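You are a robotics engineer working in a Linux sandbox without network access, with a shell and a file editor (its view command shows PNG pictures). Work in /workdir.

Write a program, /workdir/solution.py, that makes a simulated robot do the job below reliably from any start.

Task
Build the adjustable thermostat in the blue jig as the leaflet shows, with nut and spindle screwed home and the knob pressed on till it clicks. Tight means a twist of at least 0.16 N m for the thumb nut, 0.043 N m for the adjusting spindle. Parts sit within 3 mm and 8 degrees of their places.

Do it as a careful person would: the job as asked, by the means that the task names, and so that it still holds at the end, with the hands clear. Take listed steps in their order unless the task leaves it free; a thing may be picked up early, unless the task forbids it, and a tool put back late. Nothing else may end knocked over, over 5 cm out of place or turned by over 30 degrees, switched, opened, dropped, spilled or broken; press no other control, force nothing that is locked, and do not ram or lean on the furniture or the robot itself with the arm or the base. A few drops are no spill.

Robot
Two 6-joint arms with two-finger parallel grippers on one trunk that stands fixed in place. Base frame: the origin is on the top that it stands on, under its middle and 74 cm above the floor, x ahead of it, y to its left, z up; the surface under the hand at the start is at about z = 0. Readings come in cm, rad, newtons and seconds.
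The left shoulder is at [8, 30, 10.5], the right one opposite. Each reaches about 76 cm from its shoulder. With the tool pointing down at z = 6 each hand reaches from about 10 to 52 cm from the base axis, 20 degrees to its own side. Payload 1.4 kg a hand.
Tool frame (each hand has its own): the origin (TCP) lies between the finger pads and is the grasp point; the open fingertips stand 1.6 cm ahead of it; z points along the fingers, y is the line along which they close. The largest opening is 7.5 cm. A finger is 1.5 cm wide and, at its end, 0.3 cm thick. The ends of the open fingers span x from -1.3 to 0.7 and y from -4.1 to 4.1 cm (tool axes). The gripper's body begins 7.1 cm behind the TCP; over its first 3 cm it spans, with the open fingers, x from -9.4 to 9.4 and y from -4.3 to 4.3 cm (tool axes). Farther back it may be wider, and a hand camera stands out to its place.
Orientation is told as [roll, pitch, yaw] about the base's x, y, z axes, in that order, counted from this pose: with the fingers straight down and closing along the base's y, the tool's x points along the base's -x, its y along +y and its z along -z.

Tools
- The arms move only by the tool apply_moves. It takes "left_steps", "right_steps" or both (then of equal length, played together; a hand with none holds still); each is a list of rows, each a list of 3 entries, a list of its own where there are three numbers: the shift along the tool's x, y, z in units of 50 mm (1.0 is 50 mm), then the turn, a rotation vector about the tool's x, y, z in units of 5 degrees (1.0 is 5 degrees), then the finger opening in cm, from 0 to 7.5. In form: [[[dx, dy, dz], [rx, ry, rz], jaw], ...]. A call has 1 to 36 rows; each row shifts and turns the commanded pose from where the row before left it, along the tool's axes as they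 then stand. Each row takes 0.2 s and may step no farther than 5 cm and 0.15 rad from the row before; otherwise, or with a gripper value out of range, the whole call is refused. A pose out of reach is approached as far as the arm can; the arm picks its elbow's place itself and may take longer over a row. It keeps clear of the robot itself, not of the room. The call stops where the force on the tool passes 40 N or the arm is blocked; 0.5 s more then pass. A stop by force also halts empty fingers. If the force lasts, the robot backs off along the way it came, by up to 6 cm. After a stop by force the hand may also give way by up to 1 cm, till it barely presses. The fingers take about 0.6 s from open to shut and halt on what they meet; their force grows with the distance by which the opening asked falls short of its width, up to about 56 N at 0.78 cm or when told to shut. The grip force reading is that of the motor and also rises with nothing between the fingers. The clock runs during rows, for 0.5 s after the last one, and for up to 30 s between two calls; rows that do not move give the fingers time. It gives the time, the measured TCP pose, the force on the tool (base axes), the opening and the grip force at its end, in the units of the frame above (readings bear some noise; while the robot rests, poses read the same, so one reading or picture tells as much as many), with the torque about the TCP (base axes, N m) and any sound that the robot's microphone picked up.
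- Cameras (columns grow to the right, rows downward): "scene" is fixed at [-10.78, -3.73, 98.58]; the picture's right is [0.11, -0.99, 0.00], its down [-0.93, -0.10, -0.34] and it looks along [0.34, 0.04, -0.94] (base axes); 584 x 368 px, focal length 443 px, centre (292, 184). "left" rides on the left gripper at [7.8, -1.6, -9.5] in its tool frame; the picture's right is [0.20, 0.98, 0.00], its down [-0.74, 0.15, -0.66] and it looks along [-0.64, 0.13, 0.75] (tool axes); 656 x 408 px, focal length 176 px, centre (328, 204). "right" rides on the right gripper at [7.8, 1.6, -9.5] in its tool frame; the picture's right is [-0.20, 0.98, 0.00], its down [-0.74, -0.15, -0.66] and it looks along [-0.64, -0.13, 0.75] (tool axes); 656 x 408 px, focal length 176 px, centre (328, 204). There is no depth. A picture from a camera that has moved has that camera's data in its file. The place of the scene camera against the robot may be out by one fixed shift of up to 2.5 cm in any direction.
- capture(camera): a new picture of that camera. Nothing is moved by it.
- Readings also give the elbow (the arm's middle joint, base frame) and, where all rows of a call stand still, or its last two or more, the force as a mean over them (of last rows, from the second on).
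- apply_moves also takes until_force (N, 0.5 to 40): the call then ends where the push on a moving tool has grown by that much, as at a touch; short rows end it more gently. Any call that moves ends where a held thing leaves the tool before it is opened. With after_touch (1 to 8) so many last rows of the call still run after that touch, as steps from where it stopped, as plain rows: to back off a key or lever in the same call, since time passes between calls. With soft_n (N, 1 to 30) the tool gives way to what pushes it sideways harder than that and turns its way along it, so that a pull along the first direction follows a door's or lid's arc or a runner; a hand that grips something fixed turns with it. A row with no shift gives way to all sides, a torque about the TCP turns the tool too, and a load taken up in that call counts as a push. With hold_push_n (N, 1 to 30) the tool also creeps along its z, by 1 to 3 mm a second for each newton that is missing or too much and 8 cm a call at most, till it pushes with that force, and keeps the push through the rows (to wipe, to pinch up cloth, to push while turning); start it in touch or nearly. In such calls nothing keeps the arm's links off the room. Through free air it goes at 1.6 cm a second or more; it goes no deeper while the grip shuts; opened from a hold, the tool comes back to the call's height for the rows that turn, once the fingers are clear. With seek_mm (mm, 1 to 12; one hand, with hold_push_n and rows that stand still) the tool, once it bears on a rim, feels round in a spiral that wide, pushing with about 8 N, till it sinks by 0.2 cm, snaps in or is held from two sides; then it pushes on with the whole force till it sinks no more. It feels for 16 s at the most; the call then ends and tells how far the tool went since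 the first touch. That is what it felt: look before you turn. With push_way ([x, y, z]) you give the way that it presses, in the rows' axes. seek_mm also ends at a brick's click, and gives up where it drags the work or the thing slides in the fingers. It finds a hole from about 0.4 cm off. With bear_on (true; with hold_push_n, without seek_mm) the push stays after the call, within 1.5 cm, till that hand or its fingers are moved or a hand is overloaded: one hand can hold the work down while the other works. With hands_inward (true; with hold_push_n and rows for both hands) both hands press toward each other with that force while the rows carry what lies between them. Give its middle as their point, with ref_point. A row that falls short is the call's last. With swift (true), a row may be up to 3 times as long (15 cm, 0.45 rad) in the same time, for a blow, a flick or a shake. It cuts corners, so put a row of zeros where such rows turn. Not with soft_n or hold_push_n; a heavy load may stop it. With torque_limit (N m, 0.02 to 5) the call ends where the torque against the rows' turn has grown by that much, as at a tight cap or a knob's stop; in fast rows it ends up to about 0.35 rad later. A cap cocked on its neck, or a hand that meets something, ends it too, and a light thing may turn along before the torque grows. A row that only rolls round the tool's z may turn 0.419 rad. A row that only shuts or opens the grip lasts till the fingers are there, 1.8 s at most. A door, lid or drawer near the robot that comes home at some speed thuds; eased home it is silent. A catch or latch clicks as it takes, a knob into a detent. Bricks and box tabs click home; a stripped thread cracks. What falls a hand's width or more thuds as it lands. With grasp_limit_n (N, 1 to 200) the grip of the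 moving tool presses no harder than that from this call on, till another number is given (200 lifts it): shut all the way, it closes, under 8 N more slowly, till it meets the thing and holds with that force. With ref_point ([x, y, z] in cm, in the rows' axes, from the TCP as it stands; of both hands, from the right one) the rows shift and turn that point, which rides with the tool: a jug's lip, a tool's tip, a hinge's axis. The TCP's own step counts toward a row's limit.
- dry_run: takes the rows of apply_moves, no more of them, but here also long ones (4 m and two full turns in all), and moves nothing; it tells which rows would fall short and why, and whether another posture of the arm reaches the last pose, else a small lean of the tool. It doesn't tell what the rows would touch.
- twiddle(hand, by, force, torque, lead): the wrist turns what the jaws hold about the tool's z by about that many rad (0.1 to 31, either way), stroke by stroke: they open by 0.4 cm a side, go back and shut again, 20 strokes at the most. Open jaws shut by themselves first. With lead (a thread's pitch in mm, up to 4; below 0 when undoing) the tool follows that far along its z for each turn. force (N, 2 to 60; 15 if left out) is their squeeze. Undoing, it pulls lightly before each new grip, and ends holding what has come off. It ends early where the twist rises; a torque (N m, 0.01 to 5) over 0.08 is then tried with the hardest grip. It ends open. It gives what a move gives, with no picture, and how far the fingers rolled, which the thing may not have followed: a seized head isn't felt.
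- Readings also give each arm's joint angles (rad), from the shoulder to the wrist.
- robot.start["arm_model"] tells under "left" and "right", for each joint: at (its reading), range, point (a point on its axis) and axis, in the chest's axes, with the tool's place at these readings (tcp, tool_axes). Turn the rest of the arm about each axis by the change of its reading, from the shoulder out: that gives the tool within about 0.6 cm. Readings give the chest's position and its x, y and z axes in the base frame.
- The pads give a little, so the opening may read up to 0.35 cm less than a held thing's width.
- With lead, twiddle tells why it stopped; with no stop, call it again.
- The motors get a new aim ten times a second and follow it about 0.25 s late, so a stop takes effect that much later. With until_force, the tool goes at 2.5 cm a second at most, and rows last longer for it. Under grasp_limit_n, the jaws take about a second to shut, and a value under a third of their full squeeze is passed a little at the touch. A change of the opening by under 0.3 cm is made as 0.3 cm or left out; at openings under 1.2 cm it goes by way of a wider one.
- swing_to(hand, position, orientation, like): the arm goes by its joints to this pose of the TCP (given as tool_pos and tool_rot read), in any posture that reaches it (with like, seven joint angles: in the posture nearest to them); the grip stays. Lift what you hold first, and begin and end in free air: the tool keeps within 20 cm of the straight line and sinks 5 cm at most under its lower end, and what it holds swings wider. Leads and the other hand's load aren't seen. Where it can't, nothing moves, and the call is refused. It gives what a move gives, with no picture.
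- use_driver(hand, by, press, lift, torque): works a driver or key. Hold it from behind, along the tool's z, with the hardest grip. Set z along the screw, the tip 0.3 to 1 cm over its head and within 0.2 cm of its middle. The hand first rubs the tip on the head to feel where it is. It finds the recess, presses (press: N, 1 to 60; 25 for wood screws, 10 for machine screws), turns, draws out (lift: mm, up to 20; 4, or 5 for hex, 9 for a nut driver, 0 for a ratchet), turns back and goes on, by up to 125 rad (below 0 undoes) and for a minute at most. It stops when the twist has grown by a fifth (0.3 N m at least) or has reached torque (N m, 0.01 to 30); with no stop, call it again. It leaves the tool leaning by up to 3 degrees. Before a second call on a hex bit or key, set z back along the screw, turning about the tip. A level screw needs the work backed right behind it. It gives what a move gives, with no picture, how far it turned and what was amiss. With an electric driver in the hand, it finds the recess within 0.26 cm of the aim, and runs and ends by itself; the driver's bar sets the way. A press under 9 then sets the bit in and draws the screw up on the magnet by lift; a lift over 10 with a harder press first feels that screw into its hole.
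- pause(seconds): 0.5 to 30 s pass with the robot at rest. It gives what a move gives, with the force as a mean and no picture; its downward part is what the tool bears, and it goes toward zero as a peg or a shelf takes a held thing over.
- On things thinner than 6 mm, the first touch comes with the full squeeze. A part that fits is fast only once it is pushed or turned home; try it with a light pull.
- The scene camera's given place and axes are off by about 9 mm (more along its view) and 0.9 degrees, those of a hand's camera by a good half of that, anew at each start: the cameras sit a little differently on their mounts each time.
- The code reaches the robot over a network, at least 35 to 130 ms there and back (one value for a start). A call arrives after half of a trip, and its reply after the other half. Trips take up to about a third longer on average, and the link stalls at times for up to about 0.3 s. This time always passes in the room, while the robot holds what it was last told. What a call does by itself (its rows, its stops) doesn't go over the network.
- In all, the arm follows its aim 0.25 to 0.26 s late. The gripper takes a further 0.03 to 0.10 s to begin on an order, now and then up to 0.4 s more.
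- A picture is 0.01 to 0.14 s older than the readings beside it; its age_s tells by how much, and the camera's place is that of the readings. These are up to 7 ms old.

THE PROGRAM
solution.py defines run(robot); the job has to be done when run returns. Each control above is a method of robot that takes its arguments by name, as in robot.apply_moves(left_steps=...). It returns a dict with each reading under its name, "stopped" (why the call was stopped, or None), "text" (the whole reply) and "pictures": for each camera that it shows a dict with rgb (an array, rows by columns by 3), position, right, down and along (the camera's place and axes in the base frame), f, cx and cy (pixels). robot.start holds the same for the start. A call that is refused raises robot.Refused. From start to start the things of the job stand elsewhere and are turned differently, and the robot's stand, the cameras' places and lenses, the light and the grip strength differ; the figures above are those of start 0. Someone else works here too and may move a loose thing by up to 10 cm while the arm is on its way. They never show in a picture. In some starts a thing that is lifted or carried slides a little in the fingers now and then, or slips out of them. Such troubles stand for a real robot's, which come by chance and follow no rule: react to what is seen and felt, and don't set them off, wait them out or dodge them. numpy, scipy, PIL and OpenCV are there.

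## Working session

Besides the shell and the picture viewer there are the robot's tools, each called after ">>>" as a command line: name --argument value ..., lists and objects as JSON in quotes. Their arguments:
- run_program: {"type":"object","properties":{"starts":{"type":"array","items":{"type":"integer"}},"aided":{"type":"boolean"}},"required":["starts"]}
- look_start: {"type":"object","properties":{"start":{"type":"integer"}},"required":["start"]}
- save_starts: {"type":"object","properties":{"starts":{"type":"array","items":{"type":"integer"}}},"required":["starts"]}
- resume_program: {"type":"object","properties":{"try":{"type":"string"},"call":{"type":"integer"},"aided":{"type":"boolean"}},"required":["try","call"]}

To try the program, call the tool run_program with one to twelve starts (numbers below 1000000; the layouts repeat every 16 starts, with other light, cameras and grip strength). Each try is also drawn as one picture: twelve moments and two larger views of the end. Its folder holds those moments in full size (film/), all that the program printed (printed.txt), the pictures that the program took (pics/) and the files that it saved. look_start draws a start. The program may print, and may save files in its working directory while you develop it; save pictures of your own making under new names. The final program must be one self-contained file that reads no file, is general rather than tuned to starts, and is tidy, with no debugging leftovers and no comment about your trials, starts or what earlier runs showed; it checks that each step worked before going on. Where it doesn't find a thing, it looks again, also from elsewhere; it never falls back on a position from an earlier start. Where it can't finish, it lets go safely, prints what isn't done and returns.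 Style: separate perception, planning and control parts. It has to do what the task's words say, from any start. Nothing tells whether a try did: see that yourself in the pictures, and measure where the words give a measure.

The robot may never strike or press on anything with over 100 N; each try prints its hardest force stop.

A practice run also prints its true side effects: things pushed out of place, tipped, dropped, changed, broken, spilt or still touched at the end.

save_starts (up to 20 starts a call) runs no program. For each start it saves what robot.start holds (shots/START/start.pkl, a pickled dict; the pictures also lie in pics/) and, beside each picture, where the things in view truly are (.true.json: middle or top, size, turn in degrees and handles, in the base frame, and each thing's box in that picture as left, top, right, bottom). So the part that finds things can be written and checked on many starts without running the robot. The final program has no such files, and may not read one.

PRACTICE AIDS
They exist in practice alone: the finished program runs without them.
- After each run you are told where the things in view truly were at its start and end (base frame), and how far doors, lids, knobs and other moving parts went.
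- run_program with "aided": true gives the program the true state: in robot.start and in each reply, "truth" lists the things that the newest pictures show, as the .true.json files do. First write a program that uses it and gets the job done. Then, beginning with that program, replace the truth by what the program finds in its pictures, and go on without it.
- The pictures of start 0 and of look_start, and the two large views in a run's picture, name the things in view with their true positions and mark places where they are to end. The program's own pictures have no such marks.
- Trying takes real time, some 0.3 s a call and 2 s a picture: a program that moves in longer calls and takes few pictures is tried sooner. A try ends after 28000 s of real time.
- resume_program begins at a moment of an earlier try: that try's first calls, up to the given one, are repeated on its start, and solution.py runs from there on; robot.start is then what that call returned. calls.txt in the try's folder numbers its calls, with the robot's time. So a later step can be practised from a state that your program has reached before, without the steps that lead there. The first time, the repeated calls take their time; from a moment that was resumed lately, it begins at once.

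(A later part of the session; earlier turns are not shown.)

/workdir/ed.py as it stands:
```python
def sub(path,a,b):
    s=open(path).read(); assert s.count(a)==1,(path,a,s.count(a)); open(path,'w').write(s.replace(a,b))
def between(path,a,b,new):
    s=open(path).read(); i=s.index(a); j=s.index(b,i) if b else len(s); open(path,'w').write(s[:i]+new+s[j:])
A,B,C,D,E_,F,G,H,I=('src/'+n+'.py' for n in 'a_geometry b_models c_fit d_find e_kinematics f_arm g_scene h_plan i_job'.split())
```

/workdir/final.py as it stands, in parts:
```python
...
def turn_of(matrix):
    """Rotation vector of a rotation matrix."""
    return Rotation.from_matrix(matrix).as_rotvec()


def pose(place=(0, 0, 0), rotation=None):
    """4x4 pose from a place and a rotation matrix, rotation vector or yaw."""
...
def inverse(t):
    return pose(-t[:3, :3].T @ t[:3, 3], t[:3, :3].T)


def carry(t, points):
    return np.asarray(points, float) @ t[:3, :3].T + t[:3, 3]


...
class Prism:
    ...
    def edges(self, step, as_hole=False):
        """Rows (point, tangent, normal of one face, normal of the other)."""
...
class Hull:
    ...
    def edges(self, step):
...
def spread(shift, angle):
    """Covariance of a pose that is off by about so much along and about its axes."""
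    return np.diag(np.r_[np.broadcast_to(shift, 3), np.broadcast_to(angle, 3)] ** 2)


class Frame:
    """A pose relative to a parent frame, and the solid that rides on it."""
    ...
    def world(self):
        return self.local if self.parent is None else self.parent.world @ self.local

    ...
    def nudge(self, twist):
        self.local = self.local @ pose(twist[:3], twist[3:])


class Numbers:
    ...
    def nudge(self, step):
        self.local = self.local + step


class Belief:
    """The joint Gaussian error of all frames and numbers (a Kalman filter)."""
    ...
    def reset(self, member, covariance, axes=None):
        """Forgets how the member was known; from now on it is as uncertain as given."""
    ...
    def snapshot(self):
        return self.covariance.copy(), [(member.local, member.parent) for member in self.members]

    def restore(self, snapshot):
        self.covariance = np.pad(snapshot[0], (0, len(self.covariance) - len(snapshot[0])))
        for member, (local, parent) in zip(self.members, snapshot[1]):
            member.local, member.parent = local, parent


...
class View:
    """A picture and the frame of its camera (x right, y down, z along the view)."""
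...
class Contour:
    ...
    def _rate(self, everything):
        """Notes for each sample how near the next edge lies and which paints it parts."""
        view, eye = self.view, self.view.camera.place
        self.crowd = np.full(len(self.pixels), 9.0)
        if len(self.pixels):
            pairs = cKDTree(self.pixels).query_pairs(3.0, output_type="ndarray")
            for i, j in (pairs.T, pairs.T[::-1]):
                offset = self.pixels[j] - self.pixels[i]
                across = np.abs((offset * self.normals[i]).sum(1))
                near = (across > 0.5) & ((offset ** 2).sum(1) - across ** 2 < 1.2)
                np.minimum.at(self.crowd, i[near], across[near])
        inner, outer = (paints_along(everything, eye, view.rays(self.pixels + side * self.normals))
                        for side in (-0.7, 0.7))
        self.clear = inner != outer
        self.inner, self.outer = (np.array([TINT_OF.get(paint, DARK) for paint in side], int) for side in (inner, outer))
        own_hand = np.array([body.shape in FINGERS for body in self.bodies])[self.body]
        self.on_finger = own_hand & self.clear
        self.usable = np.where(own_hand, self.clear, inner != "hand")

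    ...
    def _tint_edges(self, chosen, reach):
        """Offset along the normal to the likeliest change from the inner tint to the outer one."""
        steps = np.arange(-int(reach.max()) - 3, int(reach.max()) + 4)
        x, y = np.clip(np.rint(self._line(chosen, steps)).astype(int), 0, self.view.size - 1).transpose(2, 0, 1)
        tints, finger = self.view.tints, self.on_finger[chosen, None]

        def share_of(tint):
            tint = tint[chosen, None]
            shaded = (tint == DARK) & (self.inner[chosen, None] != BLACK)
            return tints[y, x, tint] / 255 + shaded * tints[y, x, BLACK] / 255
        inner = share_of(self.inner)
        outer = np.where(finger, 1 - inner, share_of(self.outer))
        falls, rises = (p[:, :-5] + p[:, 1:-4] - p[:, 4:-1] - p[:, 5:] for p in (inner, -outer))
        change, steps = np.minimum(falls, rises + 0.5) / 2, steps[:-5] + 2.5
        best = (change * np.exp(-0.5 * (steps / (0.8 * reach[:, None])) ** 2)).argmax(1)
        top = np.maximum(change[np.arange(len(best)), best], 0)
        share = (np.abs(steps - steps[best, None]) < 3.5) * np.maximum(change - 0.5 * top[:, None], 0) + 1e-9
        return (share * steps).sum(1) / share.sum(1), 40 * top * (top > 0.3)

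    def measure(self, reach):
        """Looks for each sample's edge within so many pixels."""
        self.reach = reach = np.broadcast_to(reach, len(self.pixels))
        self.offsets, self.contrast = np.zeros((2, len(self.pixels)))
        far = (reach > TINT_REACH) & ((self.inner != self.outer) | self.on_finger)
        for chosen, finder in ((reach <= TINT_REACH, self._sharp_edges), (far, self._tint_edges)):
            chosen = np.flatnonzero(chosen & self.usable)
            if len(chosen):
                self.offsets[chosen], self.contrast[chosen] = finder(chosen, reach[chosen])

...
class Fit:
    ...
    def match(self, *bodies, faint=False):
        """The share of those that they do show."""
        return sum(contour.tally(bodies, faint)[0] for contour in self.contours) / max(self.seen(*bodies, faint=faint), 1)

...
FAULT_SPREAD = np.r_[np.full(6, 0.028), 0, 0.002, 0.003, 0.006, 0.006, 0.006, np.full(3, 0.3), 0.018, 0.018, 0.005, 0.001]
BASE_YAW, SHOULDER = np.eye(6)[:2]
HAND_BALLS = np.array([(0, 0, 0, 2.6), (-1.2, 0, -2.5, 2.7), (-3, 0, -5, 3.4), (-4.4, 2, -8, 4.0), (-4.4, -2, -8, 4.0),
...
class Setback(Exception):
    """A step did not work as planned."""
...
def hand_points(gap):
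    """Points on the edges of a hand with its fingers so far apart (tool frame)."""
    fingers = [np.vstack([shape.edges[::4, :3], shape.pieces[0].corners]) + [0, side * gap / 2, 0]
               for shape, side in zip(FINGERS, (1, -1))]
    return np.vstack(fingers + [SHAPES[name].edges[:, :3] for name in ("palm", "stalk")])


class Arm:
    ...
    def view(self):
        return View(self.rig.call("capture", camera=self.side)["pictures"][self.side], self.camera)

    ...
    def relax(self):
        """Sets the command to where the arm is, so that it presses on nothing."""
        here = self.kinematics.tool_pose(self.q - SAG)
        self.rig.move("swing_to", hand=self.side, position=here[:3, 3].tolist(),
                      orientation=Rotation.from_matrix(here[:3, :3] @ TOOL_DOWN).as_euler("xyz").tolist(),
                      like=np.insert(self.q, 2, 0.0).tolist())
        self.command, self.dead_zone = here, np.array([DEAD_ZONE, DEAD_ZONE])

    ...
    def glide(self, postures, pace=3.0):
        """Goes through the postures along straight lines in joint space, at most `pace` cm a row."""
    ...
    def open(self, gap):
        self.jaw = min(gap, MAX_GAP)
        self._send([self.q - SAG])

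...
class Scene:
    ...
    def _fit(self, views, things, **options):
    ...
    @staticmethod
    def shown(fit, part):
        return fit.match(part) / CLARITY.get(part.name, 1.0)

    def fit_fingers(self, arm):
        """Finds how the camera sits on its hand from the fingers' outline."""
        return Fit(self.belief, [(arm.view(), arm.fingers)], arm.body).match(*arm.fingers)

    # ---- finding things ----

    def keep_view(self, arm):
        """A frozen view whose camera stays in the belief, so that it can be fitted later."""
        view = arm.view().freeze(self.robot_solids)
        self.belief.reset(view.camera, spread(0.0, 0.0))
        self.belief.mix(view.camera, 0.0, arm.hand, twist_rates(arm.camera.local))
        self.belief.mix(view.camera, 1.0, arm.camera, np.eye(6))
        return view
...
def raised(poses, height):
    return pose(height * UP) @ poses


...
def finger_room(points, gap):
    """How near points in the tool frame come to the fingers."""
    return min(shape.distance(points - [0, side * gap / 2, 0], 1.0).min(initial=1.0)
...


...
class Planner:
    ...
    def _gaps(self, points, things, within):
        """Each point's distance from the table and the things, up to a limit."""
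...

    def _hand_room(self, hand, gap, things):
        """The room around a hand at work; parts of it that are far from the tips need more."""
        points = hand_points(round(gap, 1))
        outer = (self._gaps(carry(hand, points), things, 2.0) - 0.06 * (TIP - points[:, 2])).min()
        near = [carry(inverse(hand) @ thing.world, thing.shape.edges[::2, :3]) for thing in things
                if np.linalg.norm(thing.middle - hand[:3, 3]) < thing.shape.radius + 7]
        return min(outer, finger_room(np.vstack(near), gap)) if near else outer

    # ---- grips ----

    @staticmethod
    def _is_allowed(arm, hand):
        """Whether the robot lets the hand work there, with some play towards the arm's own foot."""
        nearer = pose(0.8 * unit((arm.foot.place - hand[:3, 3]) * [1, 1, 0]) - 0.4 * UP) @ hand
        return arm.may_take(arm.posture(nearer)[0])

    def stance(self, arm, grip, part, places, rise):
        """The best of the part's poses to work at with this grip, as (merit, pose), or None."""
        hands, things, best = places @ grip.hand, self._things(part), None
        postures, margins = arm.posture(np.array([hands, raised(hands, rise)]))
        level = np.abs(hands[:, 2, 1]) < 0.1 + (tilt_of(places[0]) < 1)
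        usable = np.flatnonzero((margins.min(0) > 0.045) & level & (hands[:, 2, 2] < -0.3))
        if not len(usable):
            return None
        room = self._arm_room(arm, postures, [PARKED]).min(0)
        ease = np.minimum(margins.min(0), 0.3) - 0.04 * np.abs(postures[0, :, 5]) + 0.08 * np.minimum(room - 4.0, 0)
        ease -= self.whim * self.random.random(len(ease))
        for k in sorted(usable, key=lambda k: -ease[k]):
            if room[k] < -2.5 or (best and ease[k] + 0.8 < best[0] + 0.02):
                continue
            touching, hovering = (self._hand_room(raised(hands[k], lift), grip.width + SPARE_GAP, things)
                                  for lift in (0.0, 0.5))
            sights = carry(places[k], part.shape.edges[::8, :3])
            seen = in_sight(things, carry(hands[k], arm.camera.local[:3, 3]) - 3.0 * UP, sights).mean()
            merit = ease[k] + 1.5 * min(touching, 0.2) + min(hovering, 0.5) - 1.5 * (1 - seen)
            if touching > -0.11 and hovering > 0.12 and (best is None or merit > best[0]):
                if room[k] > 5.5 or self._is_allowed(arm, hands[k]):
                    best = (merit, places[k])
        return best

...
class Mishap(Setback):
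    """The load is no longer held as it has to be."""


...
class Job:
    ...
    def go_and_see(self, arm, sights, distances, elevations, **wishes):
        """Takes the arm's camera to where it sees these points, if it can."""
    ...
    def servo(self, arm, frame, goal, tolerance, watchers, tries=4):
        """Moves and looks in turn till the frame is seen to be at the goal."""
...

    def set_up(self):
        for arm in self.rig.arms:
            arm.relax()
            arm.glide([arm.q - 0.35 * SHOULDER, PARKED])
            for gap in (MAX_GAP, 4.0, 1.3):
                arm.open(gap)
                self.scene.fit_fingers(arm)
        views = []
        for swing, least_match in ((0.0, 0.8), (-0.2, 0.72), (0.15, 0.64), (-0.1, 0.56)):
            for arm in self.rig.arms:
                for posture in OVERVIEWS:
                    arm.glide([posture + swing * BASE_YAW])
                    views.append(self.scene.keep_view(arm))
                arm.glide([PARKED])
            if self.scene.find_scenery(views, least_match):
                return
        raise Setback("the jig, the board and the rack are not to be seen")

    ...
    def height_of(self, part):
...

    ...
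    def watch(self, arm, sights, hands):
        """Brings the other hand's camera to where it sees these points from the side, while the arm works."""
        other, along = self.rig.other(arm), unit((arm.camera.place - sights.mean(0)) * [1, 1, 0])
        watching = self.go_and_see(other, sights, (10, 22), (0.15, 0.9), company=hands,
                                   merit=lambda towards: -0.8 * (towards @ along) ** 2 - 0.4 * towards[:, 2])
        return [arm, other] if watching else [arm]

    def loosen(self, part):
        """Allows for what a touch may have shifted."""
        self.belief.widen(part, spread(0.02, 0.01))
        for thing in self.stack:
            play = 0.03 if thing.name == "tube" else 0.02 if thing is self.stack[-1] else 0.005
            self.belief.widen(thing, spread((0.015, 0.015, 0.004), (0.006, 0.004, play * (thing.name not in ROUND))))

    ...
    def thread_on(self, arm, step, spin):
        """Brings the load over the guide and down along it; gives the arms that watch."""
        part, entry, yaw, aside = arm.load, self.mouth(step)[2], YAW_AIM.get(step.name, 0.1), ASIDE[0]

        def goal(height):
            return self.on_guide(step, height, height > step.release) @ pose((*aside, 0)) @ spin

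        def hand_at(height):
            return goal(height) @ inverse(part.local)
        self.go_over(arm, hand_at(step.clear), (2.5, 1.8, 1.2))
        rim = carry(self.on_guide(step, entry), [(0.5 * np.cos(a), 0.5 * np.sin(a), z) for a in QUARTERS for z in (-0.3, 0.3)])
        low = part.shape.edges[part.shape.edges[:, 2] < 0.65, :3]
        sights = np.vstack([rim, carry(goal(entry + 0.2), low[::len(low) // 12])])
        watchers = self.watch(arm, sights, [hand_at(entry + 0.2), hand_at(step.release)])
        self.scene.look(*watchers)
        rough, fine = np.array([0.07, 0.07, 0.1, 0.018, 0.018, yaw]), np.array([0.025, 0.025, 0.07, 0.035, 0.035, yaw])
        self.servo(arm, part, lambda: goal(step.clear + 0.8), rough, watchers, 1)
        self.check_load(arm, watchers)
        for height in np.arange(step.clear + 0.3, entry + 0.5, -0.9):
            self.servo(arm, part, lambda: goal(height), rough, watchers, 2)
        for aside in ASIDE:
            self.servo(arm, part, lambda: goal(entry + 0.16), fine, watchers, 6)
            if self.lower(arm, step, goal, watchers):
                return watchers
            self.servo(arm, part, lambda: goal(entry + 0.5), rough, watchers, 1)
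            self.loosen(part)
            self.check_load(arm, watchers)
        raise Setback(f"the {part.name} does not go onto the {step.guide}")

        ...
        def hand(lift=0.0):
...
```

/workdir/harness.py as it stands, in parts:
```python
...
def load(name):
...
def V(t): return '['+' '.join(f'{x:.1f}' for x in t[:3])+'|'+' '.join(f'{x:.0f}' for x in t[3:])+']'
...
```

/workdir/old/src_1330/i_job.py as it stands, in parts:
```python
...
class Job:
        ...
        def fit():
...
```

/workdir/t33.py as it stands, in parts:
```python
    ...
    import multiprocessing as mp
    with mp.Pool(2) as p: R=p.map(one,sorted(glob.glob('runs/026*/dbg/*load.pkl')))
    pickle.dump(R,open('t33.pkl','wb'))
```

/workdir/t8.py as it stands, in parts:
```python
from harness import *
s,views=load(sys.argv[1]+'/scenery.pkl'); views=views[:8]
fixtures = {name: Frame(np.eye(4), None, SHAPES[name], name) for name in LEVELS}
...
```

View /workdir/v/m.png

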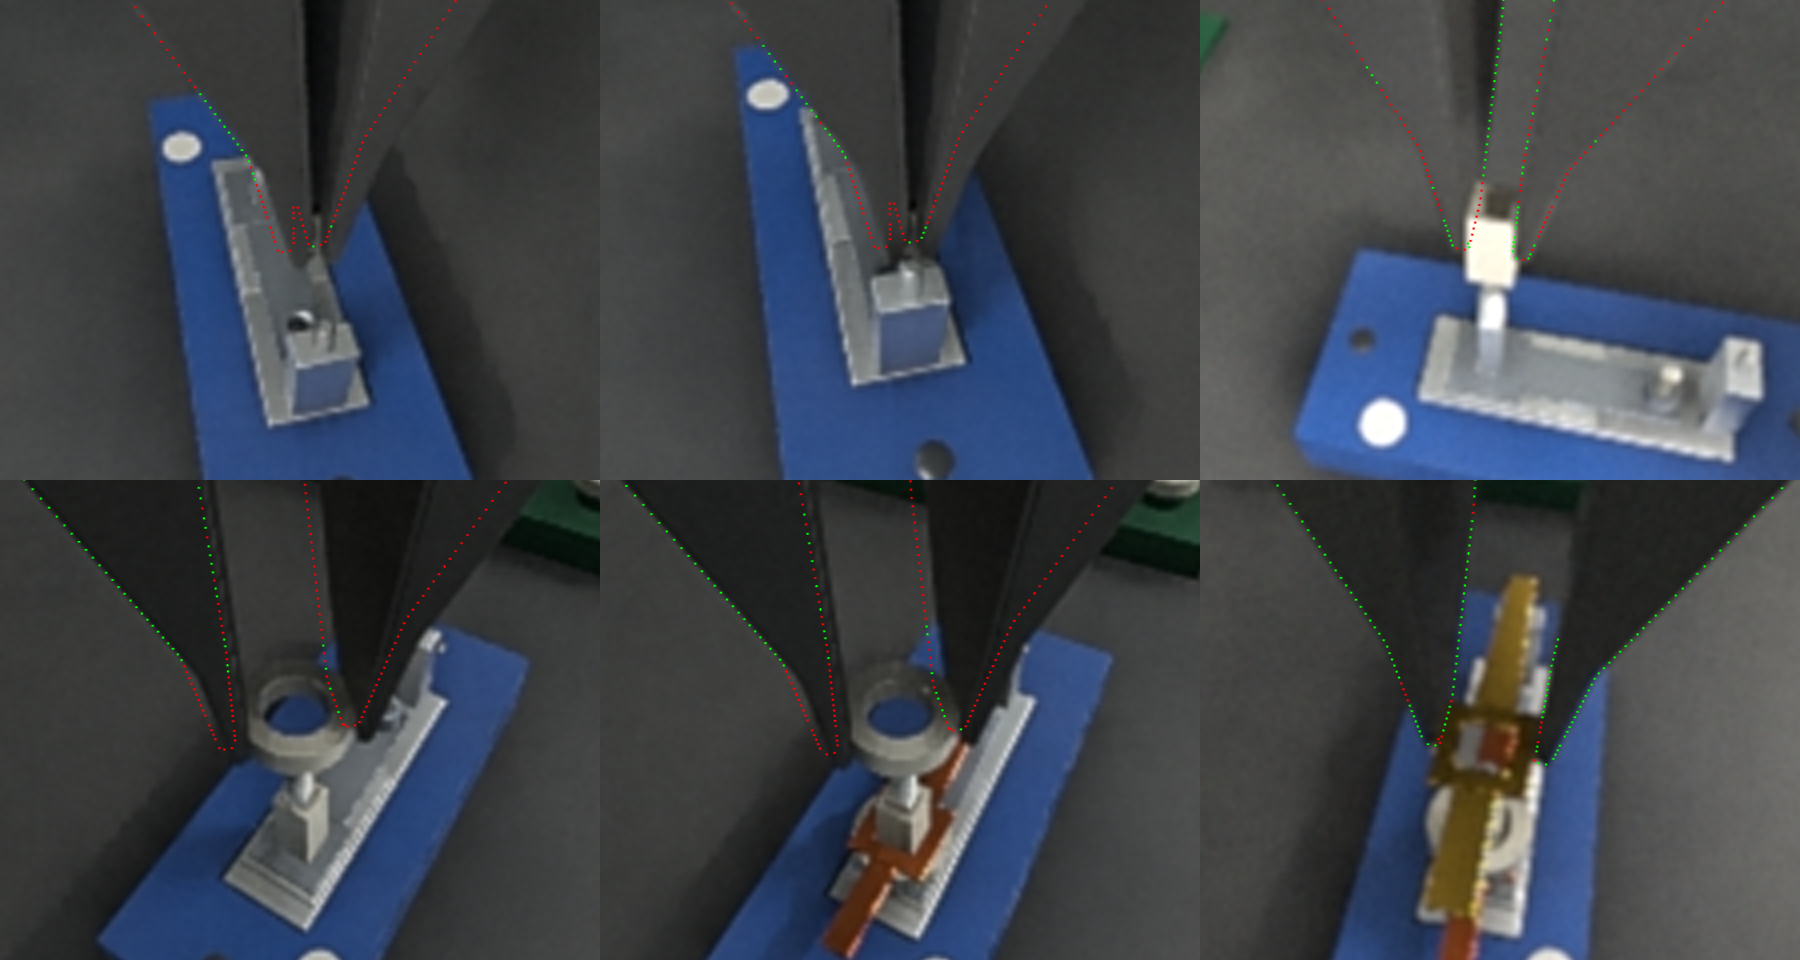

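```bash
cd /workdir && for f in runs/02[2-9]*/log.txt; do echo -n "${f:5:11} "; grep "fingers [lr]" $f | head -8 | awk '{printf "%s:%s ", substr($4,1,1), $6}'; echo; done | column -c 200; ls runs/029_start7/pics | sort -n | head -20 | tr '\n' ' '; ./py - <<'E'
import cv2,numpy as np,glob
fs=sorted(glob.glob('runs/029_start7/pics/0[01]*_[lr]*.png'))
fs=[f for f in fs if int(f.split('/')[-1].split('_')[0])<20]; print(fs)
ims=[cv2.imread(f) for f in fs][-6:]
cv2.imwrite('v/m.png',np.vstack([np.hstack(ims[:3]),np.hstack(ims[3:])]))
E
```

```text
000_left.json 000_left.png 000_right.json 000_right.png 000_scene.json 000_scene.png 006_left.json 006_left.png 008_left.json 008_left.png 010_left.json 010_left.png 017_right.json 017_right.png 019_right.json 019_right.png 021_right.json 021_right.png 025_left.json 025_left.png ['runs/029_start7/pics/000_left.png', 'runs/029_start7/pics/000_right.png', 'runs/029_start7/pics/006_left.png', 'runs/029_start7/pics/008_left.png', 'runs/029_start7/pics/010_left.png', 'runs/029_start7/pics/017_right.png', 'runs/029_start7/pics/019_right.png']bash: column: command not found
```

View /workdir/v/m.png

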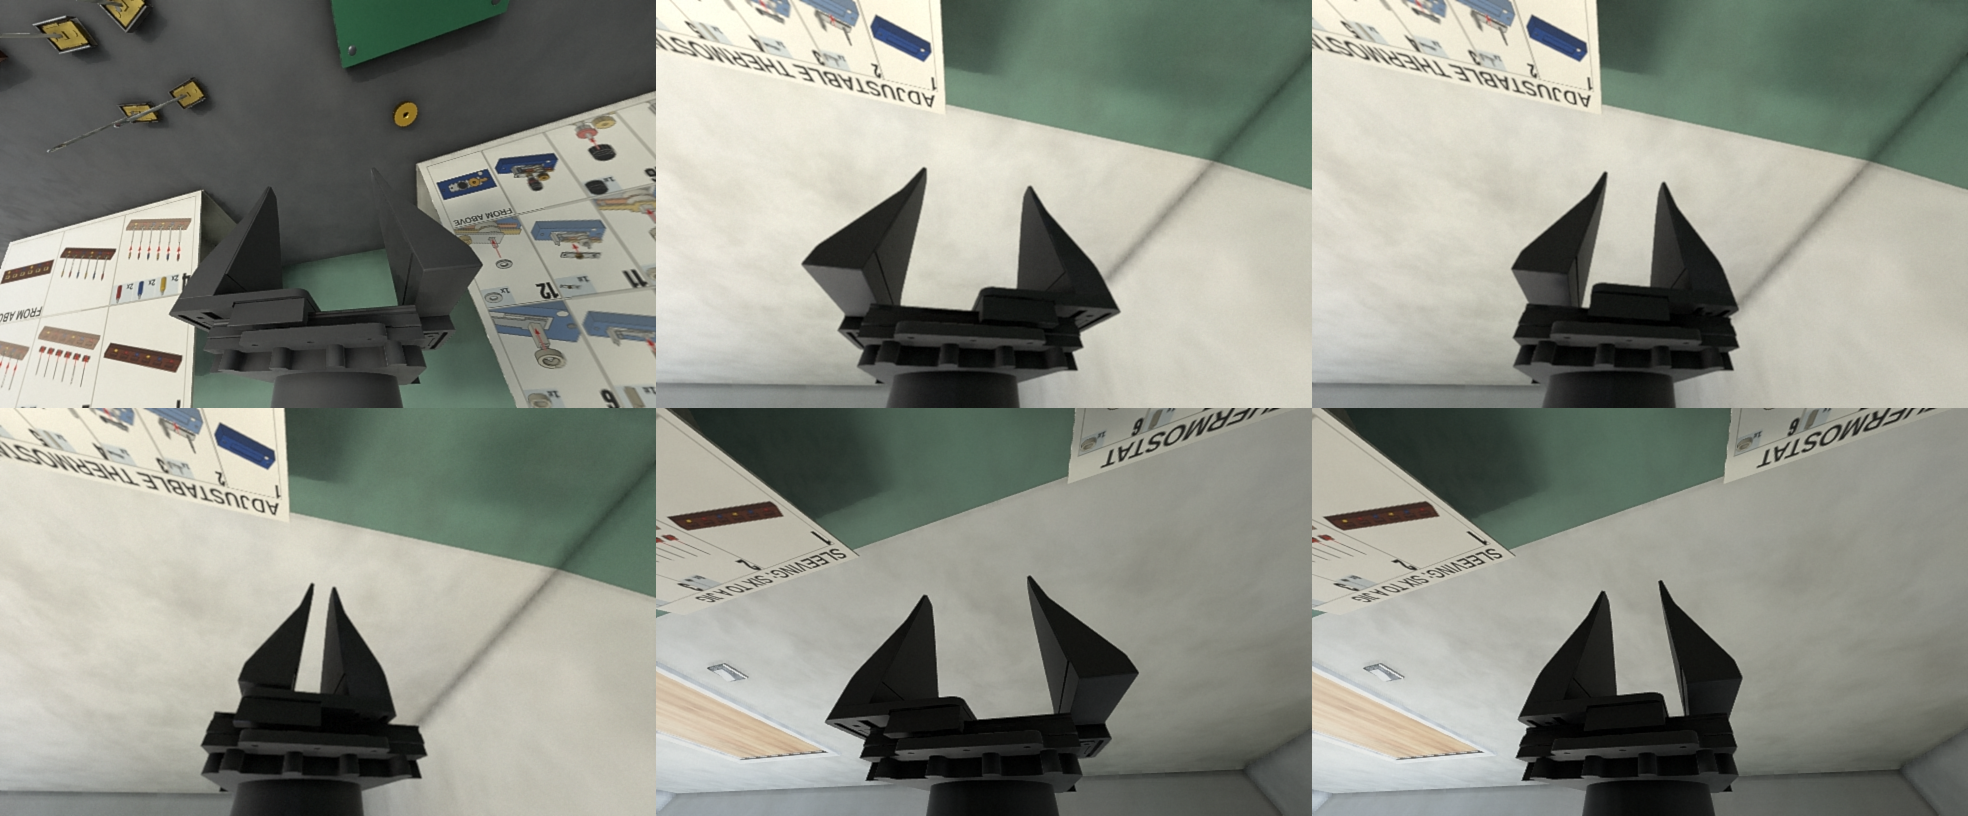

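```bash
cd /workdir && for f in runs/02[2-9]*/log.txt; do echo -n "${f:5:11} "; grep "fingers [lr]" $f | head -8 | awk '{printf "%s:%s ", substr($4,1,1), $6}'; echo; done | awk '{bad=0; for(i=2;i<=NF;i++){split($i,a,":"); if(a[2]+0<0.8 && a[2]!="") bad=1} if(bad) print}' ; cat > t42.py <<'E'
from harness import *
import harness
from PIL import Image
rng=np.random.default_rng(0); res=[]
for d in sorted(glob.glob('runs/029*')+glob.glob('runs/026*')):
    try: s,_=load(d+'/scenery.pkl')
    except Exception as e: print(d,e); continue
    for arm in s.rig.arms:
        f=[x for x in sorted(glob.glob(d+f'/pics/0[012]?_{arm.side}.png')) if '/000_' not in x][0]
        pic=json.load(open(f[:-3]+'json')); pic={**pic,'rgb':np.array(Image.open(f).convert('RGB'))}
        pic.setdefault('f',pic.get('focal_px')); good=arm.camera.local.copy(); out=[]
        for g,sd in zip(arm.fingers,(1,-1)): g.local=pose((0,sd*3.75,0))
        for k in range(5):
            b=Belief(); hand=Frame(np.eye(4)); cam=b.reset(Frame(good,hand),spread(0.4,0.007)); cam.nudge(rng.normal(size=6)*np.repeat([.38,.007],3))
            fingers=[Frame(g.local,hand,g.shape) for g in arm.fingers]; body=[Frame(np.eye(4),hand,x.shape) for x in arm.body]
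            out.append(Fit(b,[(View(pic,cam),fingers)],body).match(*fingers))
        res+=out
        if min(out)<.8: print(d,arm.side,np.round(out,2))
print(len(res),np.mean(np.array(res)>.8),np.percentile(res,[5,50]))
E
cat runs/029_start7/pics/017_right.json | head -c 600; ./py t42.py
```

```text
022_start0/ l:0.96 l:0.74 l:0.88 r:0.39 r:0.42 r:0.84 
022_start1/ l:0.96 l:0.73 l:0.86 r:0.95 r:0.75 r:0.87 
022_start12 l:0.96 l:0.73 l:0.90 r:0.94 r:0.77 r:0.92 
022_start14 l:0.97 l:0.72 l:0.86 r:0.93 r:0.69 r:0.92 
022_start15 l:0.95 l:0.77 l:0.87 r:0.97 r:0.72 r:0.93 
022_start3/ l:0.96 l:0.73 l:0.87 r:0.95 r:0.72 r:0.87 
022_start7/ l:0.94 l:0.67 l:0.84 r:0.95 r:0.68 r:0.90 
022_start9/ l:0.94 l:0.73 l:0.84 r:0.95 r:0.78 r:0.89 
025_start9/ l:0.94 l:0.73 l:0.84 r:0.95 r:0.77 r:0.89 
026_start10 l:0.95 l:0.65 l:0.78 r:0.96 r:0.75 r:0.90 
026_start11 l:0.95 l:0.73 l:0.85 r:0.94 r:0.65 r:0.81 
026_start12 l:0.96 l:0.74 l:0.89 r:0.94 r:0.76 r:0.90 
026_start13 l:0.95 l:0.79 l:0.88 r:0.96 r:0.78 r:0.87 
026_start14 l:0.97 l:0.71 l:0.87 r:0.93 r:0.69 r:0.92 
026_start2/ l:0.95 l:0.78 l:0.88 r:0.95 r:0.79 r:0.81 
026_start3/ l:0.96 l:0.73 l:0.86 r:0.95 r:0.71 r:0.89 
026_start4/ l:0.96 l:0.70 l:0.92 r:0.95 r:0.68 r:0.79 
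026_start5/ l:0.95 l:0.71 l:0.83 r:0.96 r:0.72 r:0.92 
026_start6/ l:0.95 l:0.68 l:0.90 r:0.94 r:0.58 r:0.84 
026_start7/ l:0.94 l:0.69 l:0.84 r:0.95 r:0.66 r:0.90 
026_start8/ l:0.96 l:0.78 l:0.91 r:0.95 r:0.76 r:0.91 
029_start0/ l:0.92 l:0.93 l:0.96 r:0.36 r:0.37 r:0.30 
029_start7/ l:0.92 l:0.93 l:0.94 r:0.25 r:0.34 r:0.19 
{"position": [32.38, -28.4, 22.2], "right": [0.0389, 0.9792, 0.1991], "down": [-0.5168, -0.1508, 0.8428], "along": [0.8553, -0.1356, 0.5001], "f": 176.2, "cx": 328.0, "cy": 204.0, "age_s": 0.03}runs/026_start11 left [0.85 0.19 0.43 0.33 0.17]
runs/026_start2 left [0.9  0.91 0.31 0.33 0.91]
runs/026_start5 left [0.91 0.9  0.91 0.67 0.91]
runs/026_start7 right [0.32 0.92 0.92 0.92 0.92]
runs/029_start0 right [0.39 0.25 0.41 0.18 0.44]
runs/029_start2 left [0.33 0.9  0.9  0.91 0.91]
runs/029_start7 right [0.92 0.45 0.12 0.91 0.54]
200 0.915 [0.38 0.91]
```

```bash
cd /workdir && ./py - <<'E'
from ed import *
sub(C,"""        tints, finger = self.view.tints, self.on_finger[chosen, None]
""","""        tints = self.view.tints
""")
sub(C,"""        inner = share_of(self.inner)
        outer = np.where(finger, 1 - inner, share_of(self.outer))
        falls, rises = (p[:, :-5] + p[:, 1:-4] - p[:, 4:-1] - p[:, 5:] for p in (inner, -outer))
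""","""        falls, rises = (p[:, :-5] + p[:, 1:-4] - p[:, 4:-1] - p[:, 5:] for p in (share_of(self.inner), -share_of(self.outer)))
""")
sub(C,"""        self.on_finger = own_hand & self.clear
""","")
sub(C,"""        far = (reach > TINT_REACH) & ((self.inner != self.outer) | self.on_finger)
        for chosen, finder in ((reach <= TINT_REACH, self._sharp_edges), (far, self._tint_edges)):
""","""        near = (reach <= TINT_REACH) | self.on_finger
        for chosen, finder in ((near, self._sharp_edges), (~near & (self.inner != self.outer), self._tint_edges)):
""")
sub(C,"""        own_hand = np.array([body.shape in FINGERS for body in self.bodies])[self.body]
        self.usable = np.where(own_hand, self.clear, inner != "hand")
""","""        self.on_finger = np.array([body.shape in FINGERS for body in self.bodies])[self.body]
        self.usable = np.where(self.on_finger, self.clear, inner != "hand")
""")
E
./py t42.py; sed -i 's/\[.38,.007\]/[.6,.012]/' t42.py; ./py t42.py
```

```text
200 1.0 [0.89 0.91]
runs/026_start10 left [0.89 0.89 0.14 0.88 0.89]
runs/026_start11 left [0.92 0.21 0.92 0.93 0.91]
runs/026_start11 right [0.91 0.91 0.92 0.17 0.89]
runs/026_start14 right [0.15 0.91 0.91 0.91 0.92]
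runs/026_start3 left [0.3  0.92 0.93 0.91 0.91]
runs/026_start3 right [0.92 0.92 0.   0.91 0.92]
runs/026_start5 right [0.91 0.18 0.91 0.94 0.93]
runs/026_start8 right [0.92 0.9  0.2  0.9  0.91]
runs/029_start0 right [0.92 0.87 0.89 0.41 0.85]
runs/029_start12 left [0.53 0.92 0.93 0.91 0.91]
runs/029_start2 right [0.89 0.89 0.89 0.07 0.9 ]
runs/029_start3 left [0.05 0.93 0.93 0.91 0.93]
runs/029_start5 right [0.   0.97 0.94 0.92 0.92]
200 0.935 [0.3  0.91]
```

```bash
cd /workdir && ./py - <<'E'
from ed import *
between(G,"    def fit_fingers(self, arm):","    # ---- finding things ----",'''    def fit_fingers(self, arm):
        """Finds how the camera sits on its hand from the fingers' outline; tells whether that has worked."""
        view, before = arm.view(), self.belief.snapshot()
        offsets = np.random.default_rng(0).multivariate_normal(np.zeros(6), self.belief.of(arm.camera), 12)
        for offset in (np.zeros(6), *offsets):
            arm.camera.nudge(offset)
            if Fit(self.belief, [(view, arm.fingers)], arm.body).match(*arm.fingers) > 0.75:
                return True
            self.belief.restore(before)
        return False

''')
between(I,"    def set_up(self):","        views = []",'''    def calibrate(self, arm):
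        """Measures the camera's mount with the fingers held up against the wall."""
        arm.relax()
        arm.glide([arm.q - 0.35 * SHOULDER, PARKED])
        for roll in (0.0, 0.5, -0.5):
            arm.glide([PARKED + roll * WRIST_ROLL])
            fitted = 0
            for gap in (MAX_GAP, 4.0, 1.3):
                arm.open(gap)
                fitted += self.scene.fit_fingers(arm)
            if fitted > 1:
                return
        raise Setback(f"the {arm.side} camera does not show its fingers")

    def set_up(self):
        for arm in self.rig.arms:
            self.calibrate(arm)
''')
sub(F,"BASE_YAW, SHOULDER = np.eye(6)[:2]","BASE_YAW, SHOULDER, WRIST_ROLL = np.eye(6)[[0, 1, 5]]")
sub(H,"""            touching, hovering = (self._hand_room(raised(hands[k], lift), grip.width + SPARE_GAP, things)
                                  for lift in (0.0, 0.5))
""","""            touching, hovering = (self._hand_room(raised(hands[k], lift), grip.width, things) for lift in (0.0, 0.5))
""")
between(H,"    def _hand_room(self, hand, gap, things):","    # ---- grips ----",'''    def _hand_room(self, hand, width, things):
        """The room around a hand at work, shut and open; parts of it that are far from the tips need more."""
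        gaps = (round(width, 1), round(width + SPARE_GAP, 1))
        points = np.vstack([hand_points(gap) for gap in gaps])
        outer = (self._gaps(carry(hand, points), things, 2.0) - 0.06 * (TIP - points[:, 2])).min()
        near = [carry(inverse(hand) @ thing.world, thing.shape.edges[::2, :3]) for thing in things
                if np.linalg.norm(thing.middle - hand[:3, 3]) < thing.shape.radius + 7]
        return min(outer, *(finger_room(np.vstack(near), gap) for gap in gaps)) if near else outer

''')
between(I,"        watching = self.go_and_see(other, sights, (10, 22)","    def loosen(self, part):",'''        for distances in ((10, 22), (20, 32)):
            if self.go_and_see(other, sights, distances, (0.12, 0.9), company=hands,
                               merit=lambda towards: -0.8 * (towards @ along) ** 2 - 0.4 * towards[:, 2]):
                return [arm, other]
        return [arm]

''')
sub(I,"""            self.servo(arm, part, lambda: goal(entry + 0.16), fine, watchers, 6)
""","""            for tries in (2, 4):
                if self.servo(arm, part, lambda: goal(entry + 0.16), fine, watchers, tries):
                    break
                if self.height_of(part) > entry + 0.6:
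                    raise Mishap(f"something is in the way of the {part.name}")
""")
sub(I,'"""The load is no longer held as it has to be."""','"""The load has to be gripped anew."""')
E
cat > t43.py <<'E'
"""own-camera bias against two-camera fits"""
from harness import *
import harness
rows=collections.defaultdict(list)
for f in sorted(glob.glob('runs/029*/dbg/*load.pkl')):
    if 'start0' in f or 'start7' in f: continue
    s,views,part=load(f)
    if len(views)<2: continue
    arm=next(a for a in s.rig.arms if a.load is part)
    s.fit(views); snap=s.belief.snapshot(); out=[]
    def go(vs):
        s.belief.restore(snap)
        for k in range(3):
            s.belief.reset(part,spread(.06,.02)); fit=s._fit(vs,[part],only=[part])
        return part.world,fit.match(part,faint=True)
    ref,m=go(views); own,m1=go(views[:1]); oth,m2=go(views[1:])
    ax=arm.hand.world[:3,:3]
    d=lambda w:np.r_[(w[:3,3]-ref[:3,3])@ax*10,turn_of(w[:3,:3]@ref[:3,:3].T)@ax*1e3]
    rows[part.name].append(np.r_[d(own),m1,d(oth),m2])
for n,r in rows.items():
    r=np.array(r); print(f'{n:8}{len(r):3} own mean',V(r.mean(0)[:6]),'rms',V(np.sqrt((r**2).mean(0))[:6]),'%.2f'%r[:,6].mean(),' other',V(r.mean(0)[7:13]),'rms',V(np.sqrt((r**2).mean(0))[7:13]),'%.2f'%r[:,13].mean())
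E
time ./py t43.py
```

```text
bimetal   5 own mean [0.1 -0.1 -0.2|-3 5 4] rms [0.3 0.2 0.4|4 14 7] 0.82  other [-0.1 -0.1 -0.1|0 0 -3] rms [0.2 0.1 0.1|6 1 4] 0.61
pin      20 own mean [0.0 -0.1 -0.0|-1 0 -1] rms [0.1 0.2 0.2|3 2 2] 0.86  other [0.1 -0.1 0.0|-1 2 -0] rms [0.3 0.3 0.1|3 4 1] 0.75
tube      6 own mean [0.0 -0.0 0.1|2 -4 1] rms [0.1 0.1 0.1|7 5 7] 0.77  other [-0.1 -0.0 -0.1|1 7 -2] rms [0.1 0.2 0.1|7 8 5] 0.88
spacer   23 own mean [-0.0 -0.0 0.1|-2 -2 0] rms [0.2 0.1 0.3|6 6 0] 0.82  other [-0.1 -0.1 0.0|0 0 0] rms [0.2 0.2 0.1|6 4 0] 0.84
brass     2 own mean [-0.5 0.2 0.8|11 -13 7] rms [0.6 0.3 1.0|20 14 7] 0.84  other [-0.1 -0.3 -0.0|-7 -3 -13] rms [0.2 0.4 0.1|8 4 17] 0.85
washer    5 own mean [0.0 -0.0 -0.0|2 -1 0] rms [0.0 0.1 0.1|2 3 0] 0.78  other [0.0 0.0 -0.0|-1 -1 0] rms [0.1 0.1 0.0|4 2 0] 0.74
nut       5 own mean [-0.3 0.1 0.5|-5 5 0] rms [0.4 0.2 0.5|15 7 2] 0.77  other [0.1 -0.0 -0.1|-1 -7 -0] rms [0.3 0.3 0.1|6 9 1] 0.85
spindle   5 own mean [0.0 -0.1 -0.0|1 2 2] rms [0.1 0.2 0.1|5 5 5] 0.83  other [0.3 0.5 0.2|1 -3 4] rms [0.5 0.6 0.2|5 4 6] 0.83
ring      5 own mean [-0.4 -0.1 0.6|-1 10 -1] rms [0.5 0.1 0.7|5 19 1] 0.79  other [-0.2 0.0 0.0|4 -12 0] rms [0.3 0.1 0.1|5 15 1] 0.88
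knob      5 own mean [0.0 -0.0 0.5|6 34 0] rms [0.2 0.1 0.6|15 37 1] 0.81  other [-0.1 0.2 -0.0|-2 -13 0] rms [0.1 0.3 0.1|7 15 0] 0.80
bracket   4 own mean [0.2 -0.0 -0.6|0 7 -0] rms [0.3 0.1 0.8|6 10 4] 0.77  other [-0.1 -0.1 0.1|4 6 -6] rms [0.6 0.3 0.4|7 26 9] 0.85
bridge    3 own mean [0.2 -0.1 -0.3|-6 1 1] rms [0.2 0.1 0.3|12 2 1] 0.86  other [0.1 0.2 0.0|3 3 -4] rms [0.1 0.4 0.1|4 4 5] 0.87
copper    2 own mean [-0.4 0.2 0.5|-2 -9 -5] rms [0.4 0.2 0.5|5 11 7] 0.80  other [0.0 -0.3 0.0|-3 1 -8] rms [0.1 0.3 0.0|12 2 9] 0.76
real	0m44.598s
user	0m41.466s
sys	0m1.149s
```

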